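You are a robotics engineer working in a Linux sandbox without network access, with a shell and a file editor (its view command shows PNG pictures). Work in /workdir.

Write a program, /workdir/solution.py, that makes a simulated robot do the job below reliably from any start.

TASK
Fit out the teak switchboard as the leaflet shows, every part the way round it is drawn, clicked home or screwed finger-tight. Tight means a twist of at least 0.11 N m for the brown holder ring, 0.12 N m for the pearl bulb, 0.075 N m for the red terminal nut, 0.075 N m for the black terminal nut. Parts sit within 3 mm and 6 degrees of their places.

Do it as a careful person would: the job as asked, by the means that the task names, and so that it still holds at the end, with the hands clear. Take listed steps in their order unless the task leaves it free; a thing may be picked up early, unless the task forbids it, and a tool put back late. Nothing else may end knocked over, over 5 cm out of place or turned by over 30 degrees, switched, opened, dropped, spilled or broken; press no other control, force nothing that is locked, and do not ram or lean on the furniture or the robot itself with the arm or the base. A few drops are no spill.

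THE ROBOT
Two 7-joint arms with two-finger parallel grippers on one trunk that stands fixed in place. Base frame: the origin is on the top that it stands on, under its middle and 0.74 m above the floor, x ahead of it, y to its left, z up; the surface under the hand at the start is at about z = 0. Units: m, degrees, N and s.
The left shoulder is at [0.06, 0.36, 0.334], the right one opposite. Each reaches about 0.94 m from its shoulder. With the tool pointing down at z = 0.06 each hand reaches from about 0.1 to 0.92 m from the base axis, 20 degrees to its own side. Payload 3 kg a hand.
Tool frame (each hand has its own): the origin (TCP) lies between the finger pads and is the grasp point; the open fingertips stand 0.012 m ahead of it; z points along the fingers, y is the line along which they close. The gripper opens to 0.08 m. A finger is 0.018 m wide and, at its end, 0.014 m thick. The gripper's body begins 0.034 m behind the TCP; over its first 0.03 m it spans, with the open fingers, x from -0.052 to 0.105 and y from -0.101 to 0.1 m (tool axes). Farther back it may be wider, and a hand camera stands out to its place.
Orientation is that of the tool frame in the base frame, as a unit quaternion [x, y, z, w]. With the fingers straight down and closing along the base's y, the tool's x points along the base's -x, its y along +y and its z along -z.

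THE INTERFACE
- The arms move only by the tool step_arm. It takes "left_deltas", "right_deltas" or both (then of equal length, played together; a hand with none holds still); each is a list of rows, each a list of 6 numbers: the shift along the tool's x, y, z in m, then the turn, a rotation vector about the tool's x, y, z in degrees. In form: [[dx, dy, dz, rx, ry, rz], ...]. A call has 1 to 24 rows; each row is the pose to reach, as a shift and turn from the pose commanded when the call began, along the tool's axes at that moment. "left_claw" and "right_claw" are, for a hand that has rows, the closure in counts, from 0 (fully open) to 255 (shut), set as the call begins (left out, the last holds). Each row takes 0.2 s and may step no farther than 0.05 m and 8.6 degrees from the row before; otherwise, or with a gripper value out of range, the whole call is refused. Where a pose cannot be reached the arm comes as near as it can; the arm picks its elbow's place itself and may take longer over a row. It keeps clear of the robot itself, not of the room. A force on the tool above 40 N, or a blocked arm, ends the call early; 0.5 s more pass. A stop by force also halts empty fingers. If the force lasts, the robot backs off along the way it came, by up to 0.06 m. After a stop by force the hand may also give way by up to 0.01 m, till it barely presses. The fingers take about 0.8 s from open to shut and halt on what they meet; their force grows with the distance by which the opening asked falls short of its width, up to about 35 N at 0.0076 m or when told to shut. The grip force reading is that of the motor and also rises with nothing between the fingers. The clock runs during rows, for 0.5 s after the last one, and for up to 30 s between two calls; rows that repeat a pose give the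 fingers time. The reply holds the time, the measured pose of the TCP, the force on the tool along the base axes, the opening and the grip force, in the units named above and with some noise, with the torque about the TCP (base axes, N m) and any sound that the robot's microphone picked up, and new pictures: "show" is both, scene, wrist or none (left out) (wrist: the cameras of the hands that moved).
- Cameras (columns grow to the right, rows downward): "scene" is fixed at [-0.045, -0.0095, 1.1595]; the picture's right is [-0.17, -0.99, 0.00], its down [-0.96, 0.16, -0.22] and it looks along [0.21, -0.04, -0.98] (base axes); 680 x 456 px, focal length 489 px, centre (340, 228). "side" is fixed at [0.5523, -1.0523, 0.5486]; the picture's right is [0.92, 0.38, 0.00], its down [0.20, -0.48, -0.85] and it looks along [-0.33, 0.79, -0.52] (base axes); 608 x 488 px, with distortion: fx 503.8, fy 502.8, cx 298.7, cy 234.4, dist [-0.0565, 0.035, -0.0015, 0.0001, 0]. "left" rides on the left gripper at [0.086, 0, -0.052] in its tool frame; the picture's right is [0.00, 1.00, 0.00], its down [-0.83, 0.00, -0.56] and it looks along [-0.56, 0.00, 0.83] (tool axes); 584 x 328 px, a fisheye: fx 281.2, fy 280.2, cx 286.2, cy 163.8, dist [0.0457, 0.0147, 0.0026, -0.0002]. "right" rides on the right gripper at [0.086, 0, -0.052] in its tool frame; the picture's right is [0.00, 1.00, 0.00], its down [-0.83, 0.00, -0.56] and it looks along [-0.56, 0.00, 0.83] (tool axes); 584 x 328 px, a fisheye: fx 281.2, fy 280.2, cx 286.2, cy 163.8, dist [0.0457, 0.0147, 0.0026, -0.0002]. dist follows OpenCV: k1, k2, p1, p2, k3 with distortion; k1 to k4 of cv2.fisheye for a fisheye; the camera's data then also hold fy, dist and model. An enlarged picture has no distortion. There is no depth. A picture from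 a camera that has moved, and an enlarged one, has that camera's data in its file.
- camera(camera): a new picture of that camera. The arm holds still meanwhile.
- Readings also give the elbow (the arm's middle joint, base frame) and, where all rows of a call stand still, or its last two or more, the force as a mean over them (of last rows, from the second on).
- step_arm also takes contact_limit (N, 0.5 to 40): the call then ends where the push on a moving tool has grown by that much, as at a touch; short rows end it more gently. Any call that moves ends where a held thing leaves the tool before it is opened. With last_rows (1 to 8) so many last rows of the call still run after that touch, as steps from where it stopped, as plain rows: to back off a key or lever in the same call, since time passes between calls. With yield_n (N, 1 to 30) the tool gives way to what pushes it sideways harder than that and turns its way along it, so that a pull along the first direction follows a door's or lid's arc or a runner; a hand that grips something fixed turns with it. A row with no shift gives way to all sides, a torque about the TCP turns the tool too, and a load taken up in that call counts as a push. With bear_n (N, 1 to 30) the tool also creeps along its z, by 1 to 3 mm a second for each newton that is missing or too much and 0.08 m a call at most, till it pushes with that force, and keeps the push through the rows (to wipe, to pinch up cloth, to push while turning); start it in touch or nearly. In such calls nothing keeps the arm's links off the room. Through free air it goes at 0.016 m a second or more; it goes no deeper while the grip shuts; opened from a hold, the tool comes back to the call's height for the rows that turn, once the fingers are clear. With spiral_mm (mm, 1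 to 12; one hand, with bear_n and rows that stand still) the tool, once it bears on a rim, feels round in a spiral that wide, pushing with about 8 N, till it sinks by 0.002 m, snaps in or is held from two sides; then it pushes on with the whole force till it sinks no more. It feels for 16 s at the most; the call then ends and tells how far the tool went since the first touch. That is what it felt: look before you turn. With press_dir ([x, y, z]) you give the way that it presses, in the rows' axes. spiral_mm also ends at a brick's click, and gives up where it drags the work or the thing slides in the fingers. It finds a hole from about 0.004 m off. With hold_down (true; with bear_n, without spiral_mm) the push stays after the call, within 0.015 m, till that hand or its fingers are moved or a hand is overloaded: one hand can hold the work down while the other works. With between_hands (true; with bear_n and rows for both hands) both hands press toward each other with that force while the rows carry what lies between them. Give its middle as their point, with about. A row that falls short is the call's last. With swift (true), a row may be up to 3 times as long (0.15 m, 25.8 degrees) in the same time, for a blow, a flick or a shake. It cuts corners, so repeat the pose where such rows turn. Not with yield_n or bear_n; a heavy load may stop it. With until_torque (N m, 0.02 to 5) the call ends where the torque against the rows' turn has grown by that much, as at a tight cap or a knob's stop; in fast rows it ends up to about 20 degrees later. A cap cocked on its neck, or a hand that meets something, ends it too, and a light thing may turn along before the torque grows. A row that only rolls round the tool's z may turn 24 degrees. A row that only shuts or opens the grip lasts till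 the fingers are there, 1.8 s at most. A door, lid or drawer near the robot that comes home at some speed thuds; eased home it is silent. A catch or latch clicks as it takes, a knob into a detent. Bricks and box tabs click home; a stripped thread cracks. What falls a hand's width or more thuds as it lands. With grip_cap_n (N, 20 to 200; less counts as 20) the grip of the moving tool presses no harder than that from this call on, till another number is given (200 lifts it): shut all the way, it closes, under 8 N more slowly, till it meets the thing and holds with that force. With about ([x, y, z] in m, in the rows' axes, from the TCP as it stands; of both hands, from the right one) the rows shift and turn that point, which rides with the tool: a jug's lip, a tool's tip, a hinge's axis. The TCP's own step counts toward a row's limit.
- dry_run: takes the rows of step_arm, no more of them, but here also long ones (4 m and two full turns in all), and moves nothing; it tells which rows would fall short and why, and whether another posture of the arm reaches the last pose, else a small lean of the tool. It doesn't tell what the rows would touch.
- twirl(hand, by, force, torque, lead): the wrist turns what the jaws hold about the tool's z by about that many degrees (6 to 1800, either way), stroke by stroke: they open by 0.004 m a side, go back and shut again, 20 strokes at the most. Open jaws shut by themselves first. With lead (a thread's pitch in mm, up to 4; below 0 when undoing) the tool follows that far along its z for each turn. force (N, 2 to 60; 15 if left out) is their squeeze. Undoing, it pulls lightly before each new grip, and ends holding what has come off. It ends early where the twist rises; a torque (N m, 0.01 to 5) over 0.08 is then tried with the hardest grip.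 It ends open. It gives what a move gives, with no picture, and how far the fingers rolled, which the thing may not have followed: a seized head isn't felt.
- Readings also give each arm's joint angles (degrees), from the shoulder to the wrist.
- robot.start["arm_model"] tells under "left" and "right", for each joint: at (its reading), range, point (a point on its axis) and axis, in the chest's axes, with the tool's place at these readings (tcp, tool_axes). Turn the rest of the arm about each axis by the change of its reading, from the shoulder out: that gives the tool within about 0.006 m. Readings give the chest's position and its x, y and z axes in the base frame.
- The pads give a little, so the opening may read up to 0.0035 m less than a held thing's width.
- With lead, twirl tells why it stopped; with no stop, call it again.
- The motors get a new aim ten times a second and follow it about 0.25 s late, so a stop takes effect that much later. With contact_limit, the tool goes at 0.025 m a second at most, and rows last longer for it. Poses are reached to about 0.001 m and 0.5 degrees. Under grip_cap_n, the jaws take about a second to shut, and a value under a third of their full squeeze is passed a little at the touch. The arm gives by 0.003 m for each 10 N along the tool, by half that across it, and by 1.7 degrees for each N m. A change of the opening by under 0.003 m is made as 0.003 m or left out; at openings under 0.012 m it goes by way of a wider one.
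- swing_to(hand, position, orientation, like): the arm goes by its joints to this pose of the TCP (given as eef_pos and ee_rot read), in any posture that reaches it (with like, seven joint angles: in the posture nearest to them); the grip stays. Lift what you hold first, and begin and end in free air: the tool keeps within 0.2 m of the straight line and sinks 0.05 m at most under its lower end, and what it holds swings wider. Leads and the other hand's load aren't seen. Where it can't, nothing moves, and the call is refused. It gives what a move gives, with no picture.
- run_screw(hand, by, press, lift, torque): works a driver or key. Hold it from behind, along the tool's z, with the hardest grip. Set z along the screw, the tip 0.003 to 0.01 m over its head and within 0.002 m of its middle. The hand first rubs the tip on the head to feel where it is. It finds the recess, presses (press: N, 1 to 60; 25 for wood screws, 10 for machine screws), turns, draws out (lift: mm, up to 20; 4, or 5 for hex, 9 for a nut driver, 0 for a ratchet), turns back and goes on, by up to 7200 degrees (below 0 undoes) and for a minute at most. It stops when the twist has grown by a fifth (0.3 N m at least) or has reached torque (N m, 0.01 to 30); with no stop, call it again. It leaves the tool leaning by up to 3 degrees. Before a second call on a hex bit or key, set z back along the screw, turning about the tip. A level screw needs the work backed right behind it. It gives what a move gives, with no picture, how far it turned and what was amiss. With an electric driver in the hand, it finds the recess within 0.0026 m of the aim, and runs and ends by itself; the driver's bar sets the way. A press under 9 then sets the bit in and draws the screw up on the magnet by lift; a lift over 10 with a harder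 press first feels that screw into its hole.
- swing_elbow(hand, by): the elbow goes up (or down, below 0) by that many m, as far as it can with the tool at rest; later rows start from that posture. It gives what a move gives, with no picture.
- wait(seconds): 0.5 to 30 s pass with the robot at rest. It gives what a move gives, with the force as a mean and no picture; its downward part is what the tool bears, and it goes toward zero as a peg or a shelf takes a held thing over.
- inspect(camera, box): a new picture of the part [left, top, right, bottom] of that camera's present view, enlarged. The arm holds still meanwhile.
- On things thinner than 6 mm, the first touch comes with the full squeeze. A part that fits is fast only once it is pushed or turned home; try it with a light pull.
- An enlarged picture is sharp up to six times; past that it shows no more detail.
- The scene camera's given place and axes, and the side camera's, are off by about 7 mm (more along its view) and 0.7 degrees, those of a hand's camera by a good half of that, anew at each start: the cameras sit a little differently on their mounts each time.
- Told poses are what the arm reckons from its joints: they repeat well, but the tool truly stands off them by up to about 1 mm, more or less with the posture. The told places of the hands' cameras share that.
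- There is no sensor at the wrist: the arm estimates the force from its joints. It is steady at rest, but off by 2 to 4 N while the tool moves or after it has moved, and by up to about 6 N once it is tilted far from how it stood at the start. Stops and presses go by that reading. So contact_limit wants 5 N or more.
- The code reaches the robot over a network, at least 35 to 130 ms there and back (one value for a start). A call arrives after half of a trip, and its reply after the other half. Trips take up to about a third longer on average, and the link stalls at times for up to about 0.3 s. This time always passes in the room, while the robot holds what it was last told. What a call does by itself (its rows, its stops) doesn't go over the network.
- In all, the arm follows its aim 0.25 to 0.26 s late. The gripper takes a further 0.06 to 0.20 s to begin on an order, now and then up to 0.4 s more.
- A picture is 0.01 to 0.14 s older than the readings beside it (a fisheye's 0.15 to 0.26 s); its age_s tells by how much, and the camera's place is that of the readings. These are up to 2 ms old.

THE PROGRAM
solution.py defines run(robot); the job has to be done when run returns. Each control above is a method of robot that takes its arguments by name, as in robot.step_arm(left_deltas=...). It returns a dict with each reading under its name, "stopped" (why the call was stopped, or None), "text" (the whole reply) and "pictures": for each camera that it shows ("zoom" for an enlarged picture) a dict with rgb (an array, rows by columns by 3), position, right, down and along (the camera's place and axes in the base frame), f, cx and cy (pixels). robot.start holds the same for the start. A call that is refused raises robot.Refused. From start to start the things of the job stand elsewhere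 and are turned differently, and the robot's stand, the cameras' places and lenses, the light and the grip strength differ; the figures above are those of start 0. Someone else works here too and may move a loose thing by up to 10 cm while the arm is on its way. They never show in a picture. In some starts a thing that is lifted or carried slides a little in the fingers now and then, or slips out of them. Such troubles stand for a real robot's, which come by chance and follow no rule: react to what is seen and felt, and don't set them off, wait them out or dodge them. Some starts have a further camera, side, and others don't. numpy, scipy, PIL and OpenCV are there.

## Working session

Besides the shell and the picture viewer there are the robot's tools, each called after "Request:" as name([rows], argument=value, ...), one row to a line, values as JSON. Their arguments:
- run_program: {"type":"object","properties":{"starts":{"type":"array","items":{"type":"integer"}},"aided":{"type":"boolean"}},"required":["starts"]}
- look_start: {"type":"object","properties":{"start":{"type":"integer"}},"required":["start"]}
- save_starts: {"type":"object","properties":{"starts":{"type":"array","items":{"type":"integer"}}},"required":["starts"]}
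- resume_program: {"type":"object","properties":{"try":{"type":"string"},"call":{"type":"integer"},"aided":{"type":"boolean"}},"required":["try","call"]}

Start 0 reads:
time_s: 0.0
left_eef_pos: [0.5517, 0.0991, 0.3045]
left_ee_rot: [0.0, 1.0, 0.0, 0.0]
left_wrist_force: [0.0, 0.0, 0.0]
left_wrist_torque: [0.0, 0.0, 0.0]
left_grip_width: 0.0799
left_gripper_force: 0.0
left_joint angles: [21.6, 3.1, 6.4, 119.0, -0.4, 57.9, 28.3]
left_elbow: [0.149, 0.3151, 0.645]
right_eef_pos: [0.4487, -0.3573, 0.3285]
right_ee_rot: [-0.001, 1.0, -0.001, 0.001]
right_wrist_force: [0.0, 0.0, 0.0]
right_wrist_torque: [0.0, 0.0, 0.0]
right_grip_width: 0.0799
right_gripper_force: 0.0
right_joint angles: [-0.4, -27.9, 0.7, 147.2, 0.3, 60.5, 0.0]
right_elbow: [-0.0149, -0.3581, 0.6521]
chest position: [-0.0, 0.0001, 0.3339]
chest axes: [[1.0, 0.0, 0.0], [0.0, 1.0, 0.0], [0.0, 0.0, 1.0]]
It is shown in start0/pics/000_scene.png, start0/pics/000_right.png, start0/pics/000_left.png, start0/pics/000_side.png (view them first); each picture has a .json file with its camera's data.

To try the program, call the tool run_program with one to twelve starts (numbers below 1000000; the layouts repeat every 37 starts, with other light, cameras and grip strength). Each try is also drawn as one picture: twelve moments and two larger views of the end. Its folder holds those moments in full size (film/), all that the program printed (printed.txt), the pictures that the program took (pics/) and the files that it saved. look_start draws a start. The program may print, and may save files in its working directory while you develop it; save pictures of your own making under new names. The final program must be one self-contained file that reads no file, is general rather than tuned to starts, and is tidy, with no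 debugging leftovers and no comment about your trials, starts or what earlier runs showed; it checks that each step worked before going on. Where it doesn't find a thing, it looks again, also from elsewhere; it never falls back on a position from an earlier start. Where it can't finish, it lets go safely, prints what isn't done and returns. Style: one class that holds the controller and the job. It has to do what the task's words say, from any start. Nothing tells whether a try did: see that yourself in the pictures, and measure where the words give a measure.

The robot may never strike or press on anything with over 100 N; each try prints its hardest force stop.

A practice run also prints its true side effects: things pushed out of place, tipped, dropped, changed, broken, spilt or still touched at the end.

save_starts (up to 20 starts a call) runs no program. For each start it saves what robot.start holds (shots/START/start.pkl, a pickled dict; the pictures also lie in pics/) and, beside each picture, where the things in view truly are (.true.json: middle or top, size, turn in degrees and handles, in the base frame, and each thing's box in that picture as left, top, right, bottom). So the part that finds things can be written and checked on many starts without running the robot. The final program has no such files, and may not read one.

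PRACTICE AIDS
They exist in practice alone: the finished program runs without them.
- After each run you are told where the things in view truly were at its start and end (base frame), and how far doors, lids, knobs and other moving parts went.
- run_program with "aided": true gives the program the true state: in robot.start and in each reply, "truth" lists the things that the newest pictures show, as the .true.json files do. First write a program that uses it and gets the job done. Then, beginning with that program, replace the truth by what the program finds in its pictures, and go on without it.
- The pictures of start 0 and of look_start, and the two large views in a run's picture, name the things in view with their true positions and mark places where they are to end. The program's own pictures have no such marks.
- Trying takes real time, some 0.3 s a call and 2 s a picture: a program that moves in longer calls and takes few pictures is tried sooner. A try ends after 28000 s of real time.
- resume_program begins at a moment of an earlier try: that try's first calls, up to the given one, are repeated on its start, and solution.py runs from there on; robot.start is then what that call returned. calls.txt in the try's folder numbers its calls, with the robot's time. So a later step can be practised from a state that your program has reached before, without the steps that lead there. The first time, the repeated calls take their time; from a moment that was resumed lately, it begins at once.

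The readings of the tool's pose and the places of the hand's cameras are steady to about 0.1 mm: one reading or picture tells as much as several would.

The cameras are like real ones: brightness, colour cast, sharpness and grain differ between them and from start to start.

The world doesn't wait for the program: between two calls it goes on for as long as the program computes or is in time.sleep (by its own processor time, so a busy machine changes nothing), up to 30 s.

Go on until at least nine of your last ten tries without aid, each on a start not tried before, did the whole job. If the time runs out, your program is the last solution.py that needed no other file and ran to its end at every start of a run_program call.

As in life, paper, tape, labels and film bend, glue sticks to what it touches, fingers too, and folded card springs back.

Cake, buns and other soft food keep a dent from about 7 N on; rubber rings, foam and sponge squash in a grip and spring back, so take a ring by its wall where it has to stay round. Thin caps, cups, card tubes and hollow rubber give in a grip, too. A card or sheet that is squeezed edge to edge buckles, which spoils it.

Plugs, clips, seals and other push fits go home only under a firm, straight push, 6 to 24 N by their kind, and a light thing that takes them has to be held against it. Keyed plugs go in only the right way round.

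```bash
cd /workdir; ls -laR . | head -50; cat start0/pics/*.json; nproc; free -g; python3 -V
```

```text
.:
total 16
drwxr-xr-x  4 agent agent 4096 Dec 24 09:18 .
drwxr-xr-x 22 root  root  4096 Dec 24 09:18 ..
drwxr-xr-x  2 agent agent 4096 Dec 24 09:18 pics
drwxr-xr-x  3 agent agent 4096 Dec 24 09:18 start0

./pics:
total 8
drwxr-xr-x 2 agent agent 4096 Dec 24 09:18 .
drwxr-xr-x 4 agent agent 4096 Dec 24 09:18 ..

./start0:
total 12
drwxr-xr-x 3 agent agent 4096 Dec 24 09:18 .
drwxr-xr-x 4 agent agent 4096 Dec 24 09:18 ..
drwxr-xr-x 2 agent agent 4096 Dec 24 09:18 pics

./start0/pics:
total 1592
drwxr-xr-x 2 agent agent   4096 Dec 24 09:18 .
drwxr-xr-x 3 agent agent   4096 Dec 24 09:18 ..
-rw-r--r-- 1 agent agent    269 Jan  1  1970 000_left.json
-rw-r--r-- 1 agent agent 318437 Jan  1  1970 000_left.png
-rw-r--r-- 1 agent agent    272 Jan  1  1970 000_right.json
-rw-r--r-- 1 agent agent 345137 Jan  1  1970 000_right.png
-rw-r--r-- 1 agent agent    199 Jan  1  1970 000_scene.json
-rw-r--r-- 1 agent agent 480343 Jan  1  1970 000_scene.png
-rw-r--r-- 1 agent agent    276 Jan  1  1970 000_side.json
-rw-r--r-- 1 agent agent 454156 Jan  1  1970 000_side.png
{"position": [0.4656, 0.099, 0.3556], "right": [-0.0013, 1.0, 0.001], "down": [0.8268, 0.0006, 0.5625], "along": [0.5625, 0.0015, -0.8268], "f": 281.2, "cx": 286.2, "cy": 163.8, "fy": 280.2, "dist": [0.0457, 0.0147, 0.0026, -0.0002], "model": "fisheye", "age_s": 0.191}{"position": [0.3623, -0.357, 0.3809], "right": [-0.0028, 1.0, -0.0003], "down": [0.8263, 0.0025, 0.5632], "along": [0.5632, 0.0013, -0.8263], "f": 281.2, "cx": 286.2, "cy": 163.8, "fy": 280.2, "dist": [0.0457, 0.0147, 0.0026, -0.0002], "model": "fisheye", "age_s": 0.239}{"position": [-0.045, -0.0095, 1.1595], "right": [-0.1671, -0.9859, 0.0], "down": [-0.9628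, 0.1632, -0.2153], "along": [0.2123, -0.036, -0.9765], "f": 489.0, "cx": 340.0, "cy": 228.0, "age_s": 0.086}{"position": [0.5523, -1.0523, 0.5486], "right": [0.9237, 0.3831, 0.0], "down": [0.1991, -0.4802, -0.8542], "along": [-0.3272, 0.7891, -0.5199], "f": 503.8, "cx": 298.7, "cy": 234.4, "fy": 502.8, "dist": [-0.0565, 0.035, -0.0015, 0.0001, 0], "model": "radial", "age_s": 0.051}2
               total        used        free      shared  buff/cache   available
Mem:               3           0           3           0           0           3
Swap:              0           0           0
Python 3.13.15
```

View /workdir/start0/pics/000_scene.png

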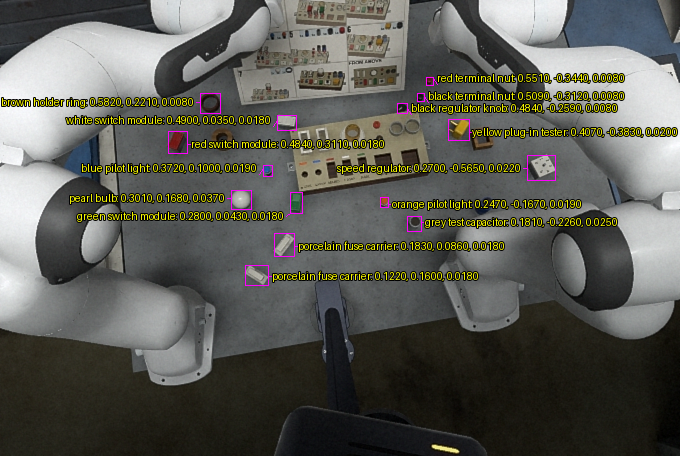

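View /workdir/start0/pics/000_right.png

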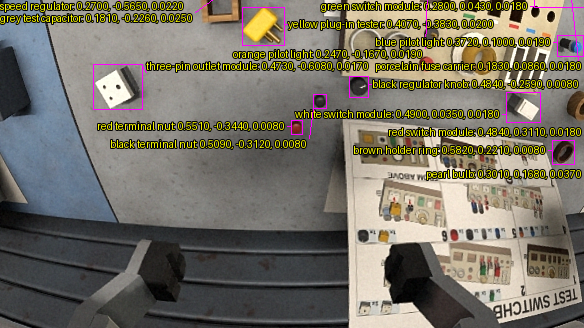

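View /workdir/start0/pics/000_left.png

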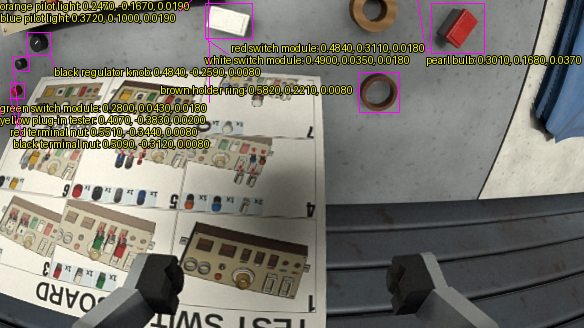

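View /workdir/start0/pics/000_side.png

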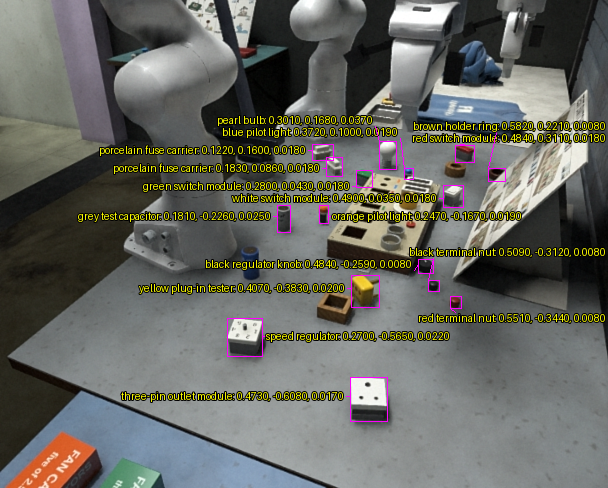

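Request:
save_starts(starts=[0,1,2,3,4,5,6,7,8,9,10,11,12,13,14,15,16,17,18,19])

```text
shots/0: start.pkl, pics/000_scene.true.json, pics/000_right.true.json, pics/000_left.true.json, pics/000_side.true.json
shots/1: start.pkl, pics/000_scene.true.json, pics/000_right.true.json, pics/000_left.true.json, pics/000_side.true.json
shots/2: start.pkl, pics/000_scene.true.json, pics/000_right.true.json, pics/000_left.true.json, pics/000_side.true.json
shots/3: start.pkl, pics/000_scene.true.json, pics/000_right.true.json, pics/000_left.true.json, pics/000_side.true.json
shots/4: start.pkl, pics/000_scene.true.json, pics/000_right.true.json, pics/000_left.true.json, pics/000_side.true.json
shots/5: start.pkl, pics/000_scene.true.json, pics/000_right.true.json, pics/000_left.true.json, pics/000_side.true.json
shots/6: start.pkl, pics/000_scene.true.json, pics/000_right.true.json, pics/000_left.true.json, pics/000_side.true.json
shots/7: start.pkl, pics/000_scene.true.json, pics/000_right.true.json, pics/000_left.true.json, pics/000_side.true.json
shots/8: start.pkl, pics/000_scene.true.json, pics/000_right.true.json, pics/000_left.true.json, pics/000_side.true.json
shots/9: start.pkl, pics/000_scene.true.json, pics/000_right.true.json, pics/000_left.true.json, pics/000_side.true.json
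shots/10: start.pkl, pics/000_scene.true.json, pics/000_right.true.json, pics/000_left.true.json, pics/000_side.true.json
shots/11: start.pkl, pics/000_scene.true.json, pics/000_right.true.json, pics/000_left.true.json, pics/000_side.true.json
shots/12: start.pkl, pics/000_scene.true.json, pics/000_right.true.json, pics/000_left.true.json, pics/000_side.true.json
shots/13: start.pkl, pics/000_scene.true.json, pics/000_right.true.json, pics/000_left.true.json, pics/000_side.true.json
shots/14: start.pkl, pics/000_scene.true.json, pics/000_right.true.json, pics/000_left.true.json, pics/000_side.true.json
shots/15: start.pkl, pics/000_scene.true.json, pics/000_right.true.json, pics/000_left.true.json, pics/000_side.true.json
shots/16: start.pkl, pics/000_scene.true.json, pics/000_right.true.json, pics/000_left.true.json, pics/000_side.true.json
shots/17: start.pkl, pics/000_scene.true.json, pics/000_right.true.json, pics/000_left.true.json, pics/000_side.true.json
shots/18: start.pkl, pics/000_scene.true.json, pics/000_right.true.json, pics/000_left.true.json, pics/000_side.true.json
shots/19: start.pkl, pics/000_scene.true.json, pics/000_right.true.json, pics/000_left.true.json, pics/000_side.true.json
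```

Request:
save_starts(starts=[20,21,22,23,24,25,26,27,28,29,30,31,32,33,34,35,36,37,38,39])

```text
shots/20: start.pkl, pics/000_scene.true.json, pics/000_right.true.json, pics/000_left.true.json, pics/000_side.true.json
shots/21: start.pkl, pics/000_scene.true.json, pics/000_right.true.json, pics/000_left.true.json, pics/000_side.true.json
shots/22: start.pkl, pics/000_scene.true.json, pics/000_right.true.json, pics/000_left.true.json, pics/000_side.true.json
shots/23: start.pkl, pics/000_scene.true.json, pics/000_right.true.json, pics/000_left.true.json, pics/000_side.true.json
shots/24: start.pkl, pics/000_scene.true.json, pics/000_right.true.json, pics/000_left.true.json, pics/000_side.true.json
shots/25: start.pkl, pics/000_scene.true.json, pics/000_right.true.json, pics/000_left.true.json, pics/000_side.true.json
shots/26: start.pkl, pics/000_scene.true.json, pics/000_right.true.json, pics/000_left.true.json, pics/000_side.true.json
shots/27: start.pkl, pics/000_scene.true.json, pics/000_right.true.json, pics/000_left.true.json, pics/000_side.true.json
shots/28: start.pkl, pics/000_scene.true.json, pics/000_right.true.json, pics/000_left.true.json, pics/000_side.true.json
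shots/29: start.pkl, pics/000_scene.true.json, pics/000_right.true.json, pics/000_left.true.json, pics/000_side.true.json
shots/30: start.pkl, pics/000_scene.true.json, pics/000_right.true.json, pics/000_left.true.json, pics/000_side.true.json
shots/31: start.pkl, pics/000_scene.true.json, pics/000_right.true.json, pics/000_left.true.json, pics/000_side.true.json
shots/32: start.pkl, pics/000_scene.true.json, pics/000_right.true.json, pics/000_left.true.json, pics/000_side.true.json
shots/33: start.pkl, pics/000_scene.true.json, pics/000_right.true.json, pics/000_left.true.json, pics/000_side.true.json
shots/34: start.pkl, pics/000_scene.true.json, pics/000_right.true.json, pics/000_left.true.json, pics/000_side.true.json
shots/35: start.pkl, pics/000_scene.true.json, pics/000_right.true.json, pics/000_left.true.json, pics/000_side.true.json
shots/36: start.pkl, pics/000_scene.true.json, pics/000_right.true.json, pics/000_left.true.json, pics/000_side.true.json
shots/37: start.pkl, pics/000_scene.true.json, pics/000_right.true.json, pics/000_left.true.json, pics/000_side.true.json
shots/38: start.pkl, pics/000_scene.true.json, pics/000_right.true.json, pics/000_left.true.json, pics/000_side.true.json
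shots/39: start.pkl, pics/000_scene.true.json, pics/000_right.true.json, pics/000_left.true.json, pics/000_side.true.json
```

```bash
cd /workdir; ls -la shots/0 shots/0/pics; cat shots/0/pics/000_scene.true.json; echo; python3 -c "
import pickle
s=pickle.load(open('shots/0/start.pkl','rb'))
for k,v in s.items():
    if k=='pictures':
        for c,p in v.items(): print(c,{a:(b.shape if hasattr(b,'shape') else b) for a,b in p.items()})
    else: print(k,v)
"; pip list 2>/dev/null; which gcc g++ cc clang
```

```text
shots/0:
total 2920
drwxr-xr-x  3 agent agent    4096 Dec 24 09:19 .
drwxr-xr-x 42 agent agent    4096 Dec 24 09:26 ..
drwxr-xr-x  2 agent agent    4096 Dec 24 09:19 pics
-rw-r--r--  1 agent agent 2975040 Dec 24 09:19 start.pkl

shots/0/pics:
total 1564
drwxr-xr-x 2 agent agent   4096 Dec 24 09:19 .
drwxr-xr-x 3 agent agent   4096 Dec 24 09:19 ..
-rw-r--r-- 1 agent agent    269 Jan  1  1970 000_left.json
-rw-r--r-- 1 agent agent 306763 Jan  1  1970 000_left.png
-rw-r--r-- 1 agent agent   2716 Jan  1  1970 000_left.true.json
-rw-r--r-- 1 agent agent    272 Jan  1  1970 000_right.json
-rw-r--r-- 1 agent agent 333833 Jan  1  1970 000_right.png
-rw-r--r-- 1 agent agent   2835 Jan  1  1970 000_right.true.json
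-rw-r--r-- 1 agent agent    199 Jan  1  1970 000_scene.json
-rw-r--r-- 1 agent agent 472194 Jan  1  1970 000_scene.png
-rw-r--r-- 1 agent agent   2844 Jan  1  1970 000_scene.true.json
-rw-r--r-- 1 agent agent    276 Jan  1  1970 000_side.json
-rw-r--r-- 1 agent agent 438343 Jan  1  1970 000_side.png
-rw-r--r-- 1 agent agent   2877 Jan  1  1970 000_side.true.json
{"time_s": 0.0, "things": [{"name": "red switch module", "centre": [0.484, 0.311, 0.018], "size": [0.025, 0.045, 0.035], "yaw": 61.0, "tilt": 0, "foot_top_z": [0.0, 0.035], "box": [168, 131, 187, 153]}, {"name": "white switch module", "centre": [0.49, 0.035, 0.018], "size": [0.025, 0.045, 0.035], "yaw": 162.0, "tilt": 0, "foot_top_z": [0.0, 0.035], "box": [277, 115, 296, 130]}, {"name": "green switch module", "centre": [0.28, 0.043, 0.018], "size": [0.025, 0.045, 0.035], "yaw": 74.0, "tilt": 0, "foot_top_z": [0.0, 0.035], "box": [290, 192, 302, 213]}, {"name": "speed regulator", "centre": [0.27, -0.565, 0.022], "size": [0.045, 0.045, 0.043], "yaw": -166.0, "tilt": 0, "foot_top_z": [0.0, 0.043], "box": [527, 155, 555, 180]}, {"name": "black regulator knob", "centre": [0.484, -0.259, 0.008], "size": [0.024, 0.024, 0.016], "yaw": 27.0, "tilt": 0, "foot_top_z": [0.0, 0.017], "box": [397, 103, 407, 113]}, {"name": "three-pin outlet module", "centre": [0.473, -0.608, 0.017], "size": [0.045, 0.045, 0.033], "yaw": 19.0, "tilt": 0, "foot_top_z": [0.0, 0.033]}, {"name": "yellow plug-in tester", "centre": [0.407, -0.383, 0.02], "size": [0.04, 0.04, 0.044], "yaw": -43.0, "tilt": 90, "foot_top_z": [0.0, 0.04], "box": [448, 119, 469, 140]}, {"name": "orange pilot light", "centre": [0.247, -0.167, 0.019], "size": [0.021, 0.021, 0.038], "yaw": -25.0, "tilt": 0, "foot_top_z": [0.0, 0.038], "box": [380, 197, 388, 207]}, {"name": "blue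 pilot light", "centre": [0.372, 0.1, 0.019], "size": [0.021, 0.021, 0.038], "yaw": -165.0, "tilt": 0, "foot_top_z": [0.0, 0.038], "box": [263, 165, 272, 176]}, {"name": "porcelain fuse carrier", "centre": [0.122, 0.16, 0.018], "size": [0.023, 0.054, 0.036], "yaw": 139.0, "tilt": 0, "foot_top_z": [0.0, 0.036], "box": [245, 265, 268, 285]}, {"name": "porcelain fuse carrier", "centre": [0.183, 0.086, 0.018], "size": [0.023, 0.054, 0.036], "yaw": -136.0, "tilt": 0, "foot_top_z": [0.0, 0.036], "box": [274, 233, 294, 256]}, {"name": "brown holder ring", "centre": [0.582, 0.221, 0.008], "size": [0.049, 0.049, 0.016], "yaw": -48.0, "tilt": 0, "foot_top_z": [0.0, 0.016], "box": [200, 93, 220, 113]}, {"name": "pearl bulb", "centre": [0.301, 0.168, 0.037], "size": [0.045, 0.045, 0.073], "yaw": -102.0, "tilt": 0, "foot_top_z": [0.0, 0.073], "box": [231, 190, 251, 209]}, {"name": "red terminal nut", "centre": [0.551, -0.344, 0.008], "size": [0.016, 0.016, 0.015], "yaw": 100.0, "tilt": 0, "foot_top_z": [0.0, 0.015], "box": [426, 77, 433, 85]}, {"name": "black terminal nut", "centre": [0.509, -0.312, 0.008], "size": [0.016, 0.016, 0.015], "yaw": 112.0, "tilt": 0, "foot_top_z": [0.0, 0.015], "box": [417, 93, 424, 101]}, {"name": "grey test capacitor", "centre": [0.181, -0.226, 0.025], "size": [0.027, 0.027, 0.05], "yaw": -116.0, "tilt": 0, "foot_top_z": [0.0, 0.05], "box": [407, 216, 421, 231]}]}
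stopped None
text time_s: 0.0
left_eef_pos: [0.5517, 0.0991, 0.3045]
left_ee_rot: [0.0, 1.0, 0.0, 0.0]
left_wrist_force: [0.0, 0.0, 0.0]
left_wrist_torque: [0.0, 0.0, 0.0]
left_grip_width: 0.0799
left_gripper_force: 0.0
left_joint angles: [21.6, 3.1, 6.4, 119.0, -0.4, 57.9, 28.3]
left_elbow: [0.149, 0.3151, 0.645]
right_eef_pos: [0.4487, -0.3573, 0.3285]
right_ee_rot: [-0.001, 1.0, -0.001, 0.001]
right_wrist_force: [0.0, 0.0, 0.0]
right_wrist_torque: [0.0, 0.0, 0.0]
right_grip_width: 0.0799
right_gripper_force: 0.0
right_joint angles: [-0.4, -27.9, 0.7, 147.2, 0.3, 60.5, 0.0]
right_elbow: [-0.0149, -0.3581, 0.6521]
chest position: [-0.0, 0.0001, 0.3339]
chest axes: [[1.0, 0.0, 0.0], [0.0, 1.0, 0.0], [0.0, 0.0, 1.0]]
time_s 0.0
left_eef_pos [0.5517, 0.0991, 0.3045]
left_ee_rot [0.0, 1.0, 0.0, 0.0]
left_wrist_force [0.0, 0.0, 0.0]
left_wrist_torque [0.0, 0.0, 0.0]
left_grip_width 0.0799
left_gripper_force 0.0
left_joint angles [21.6, 3.1, 6.4, 119.0, -0.4, 57.9, 28.3]
left_elbow [0.149, 0.3151, 0.645]
right_eef_pos [0.4487, -0.3573, 0.3285]
right_ee_rot [-0.001, 1.0, -0.001, 0.001]
right_wrist_force [0.0, 0.0, 0.0]
right_wrist_torque [0.0, 0.0, 0.0]
right_grip_width 0.0799
right_gripper_force 0.0
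right_joint angles [-0.4, -27.9, 0.7, 147.2, 0.3, 60.5, 0.0]
right_elbow [-0.0149, -0.3581, 0.6521]
chest position [-0.0, 0.0001, 0.3339]
chest axes [[1.0, 0.0, 0.0], [0.0, 1.0, 0.0], [0.0, 0.0, 1.0]]
scene {'position': (3,), 'right': (3,), 'down': (3,), 'along': (3,), 'f': 489.0, 'cx': 340.0, 'cy': 228.0, 'age_s': 0.086, 'rgb': (456, 680, 3)}
right {'position': (3,), 'right': (3,), 'down': (3,), 'along': (3,), 'f': 281.2, 'cx': 286.2, 'cy': 163.8, 'fy': 280.2, 'dist': (4,), 'model': 'fisheye', 'age_s': 0.239, 'rgb': (328, 584, 3)}
left {'position': (3,), 'right': (3,), 'down': (3,), 'along': (3,), 'f': 281.2, 'cx': 286.2, 'cy': 163.8, 'fy': 280.2, 'dist': (4,), 'model': 'fisheye', 'age_s': 0.191, 'rgb': (328, 584, 3)}
side {'position': (3,), 'right': (3,), 'down': (3,), 'along': (3,), 'f': 503.8, 'cx': 298.7, 'cy': 234.4, 'fy': 502.8, 'dist': (5,), 'model': 'radial', 'age_s': 0.051, 'rgb': (488, 608, 3)}
arm_model {'left': {'at': [21.6, 3.09, 6.44, 118.99, -0.41, 57.9, 28.28], 'range': [[-164.0, 164.0], [-99.0, 99.0], [-164.0, 164.0], [6.0, 174.0], [-164.0, 164.0], [-33.0, 179.0], [-209.0, 119.0]], 'point': [[0.06, 0.36, 0.0], [0.06, 0.36, 0.0], [0.0758, 0.3537, 0.3156], [0.1485, 0.315, 0.3112], [0.474, 0.1407, 0.1772], [0.474, 0.1407, 0.1772], [0.5516, 0.099, 0.0703]], 'axis': [[0.0, 0.0, -1.0], [0.3682, 0.9298, 0.0], [-0.0501, 0.0198, -0.9985], [0.47, 0.8826, -0.006], [-0.7465, 0.4012, 0.5308], [0.4734, 0.8809, 0.0], [-0.0006, 0.0003, 1.0]], 'slides': [False, False, False, False, False, False, False], 'tcp': [0.5517, 0.099, -0.0297], 'tool_axes': [[-1.0, -0.0005, -0.0006], [-0.0005, 1.0, -0.0003], [0.0006, -0.0003, -1.0]]}, 'right': {'at': [-0.38, -27.86, 0.74, 147.24, 0.3, 60.54, 0.02], 'range': [[-164.0, 164.0], [-99.0, 99.0], [-164.0, 164.0], [6.0, 174.0], [-164.0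, 164.0], [-33.0, 179.0], [-209.0, 119.0]], 'point': [[0.06, -0.36, 0.0], [0.06, -0.36, 0.0], [-0.0877, -0.359, 0.2794], [-0.0148, -0.3584, 0.318], [0.3603, -0.3573, 0.2015], [0.3603, -0.3573, 0.2015], [0.4485, -0.3573, 0.0946]], 'axis': [[0.0, 0.0, 1.0], [0.0066, 1.0, 0.0], [-0.4674, 0.0031, 0.8841], [-0.0048, 1.0, -0.006], [0.8714, 0.0012, -0.4905], [-0.0022, 1.0, -0.0014], [0.0014, -0.0014, -1.0]], 'slides': [False, False, False, False, False, False, False], 'tcp': [0.4486, -0.3574, -0.0054], 'tool_axes': [[-1.0, -0.0018, -0.0014], [-0.0018, 1.0, -0.0014], [0.0014, -0.0014, -1.0]]}}which: no gcc in (/usr/local/sbin:/usr/local/bin:/usr/sbin:/usr/bin:/sbin:/bin)
which: no g++ in (/usr/local/sbin:/usr/local/bin:/usr/sbin:/usr/bin:/sbin:/bin)
which: no cc in (/usr/local/sbin:/usr/local/bin:/usr/sbin:/usr/bin:/sbin:/bin)
which: no clang in (/usr/local/sbin:/usr/local/bin:/usr/sbin:/usr/bin:/sbin:/bin)
```

```bash
cd /workdir; python3 -c "
import numpy, scipy, cv2, PIL; print(numpy.__version__, scipy.__version__, cv2.__version__, PIL.__version__)
import pkgutil; print([m.name for m in pkgutil.iter_modules() if 'site-packages' in str(m.module_finder)])
"
mkdir -p v
cat > mont.py <<'E'
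import sys, cv2, numpy as np
def mont(files,cols,out,scale=1.0,labels=None):
    ims=[cv2.imread(f) if isinstance(f,str) else f for f in files]
    ims=[cv2.resize(i,None,fx=scale,fy=scale,interpolation=cv2.INTER_AREA if scale<1 else cv2.INTER_CUBIC) for i in ims]
    h=max(i.shape[0] for i in ims); w=max(i.shape[1] for i in ims)
    rows=(len(ims)+cols-1)//cols
    M=np.zeros((rows*h,cols*w,3),np.uint8)
    for k,i in enumerate(ims):
        M[k//cols*h:k//cols*h+i.shape[0],k%cols*w:k%cols*w+i.shape[1]]=i
        if labels: cv2.putText(M,str(labels[k]),(k%cols*w+3,k//cols*h+14),0,0.5,(0,255,255),1)
    cv2.imwrite(out,M)
if __name__=='__main__':
    mont(sys.argv[4:],int(sys.argv[2]),sys.argv[1],float(sys.argv[3]),[f.split('/')[-1][:-4] for f in sys.argv[4:]])
E
python3 -c "
from mont import *
mont([f'shots/{i}/pics/000_scene.png' for i in range(9)],3,'v/m1.png',1.0,range(9))
"
python3 - <<'E'
import json
for i in range(40):
    t=json.load(open(f'/workdir/shots/{i}/pics/000_scene.true.json'))
    print(i,len(t['things']),[k for k in t if k not in('things','time_s')], sorted(set(x['name'] for x in t['things']))==sorted(set(x['name'] for x in json.load(open('/workdir/shots/0/pics/000_scene.true.json'))['things'])))
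E
```

```text
2.3.5 1.16.1 4.12.0 12.3.0
['OpenGL', 'PIL', 'absl', 'etils', 'fsspec', 'glfw', 'importlib_resources', 'mujoco', 'numpy', 'scipy', 'typing_extensions', 'zipp']
0 16 [] True
1 16 [] True
2 16 [] True
3 16 [] True
4 16 [] True
5 16 [] True
6 16 [] True
7 16 [] True
8 16 [] True
9 16 [] True
10 16 [] True
11 16 [] True
12 16 [] True
13 16 [] True
14 16 [] True
15 16 [] True
16 16 [] True
17 16 [] True
18 16 [] True
19 16 [] True
20 16 [] True
21 16 [] True
22 16 [] True
23 16 [] True
24 16 [] True
25 16 [] True
26 16 [] True
27 16 [] True
28 16 [] True
29 16 [] True
30 16 [] True
31 16 [] True
32 16 [] True
33 16 [] True
34 16 [] True
35 16 [] True
36 16 [] True
37 16 [] True
38 16 [] True
39 16 [] True
```

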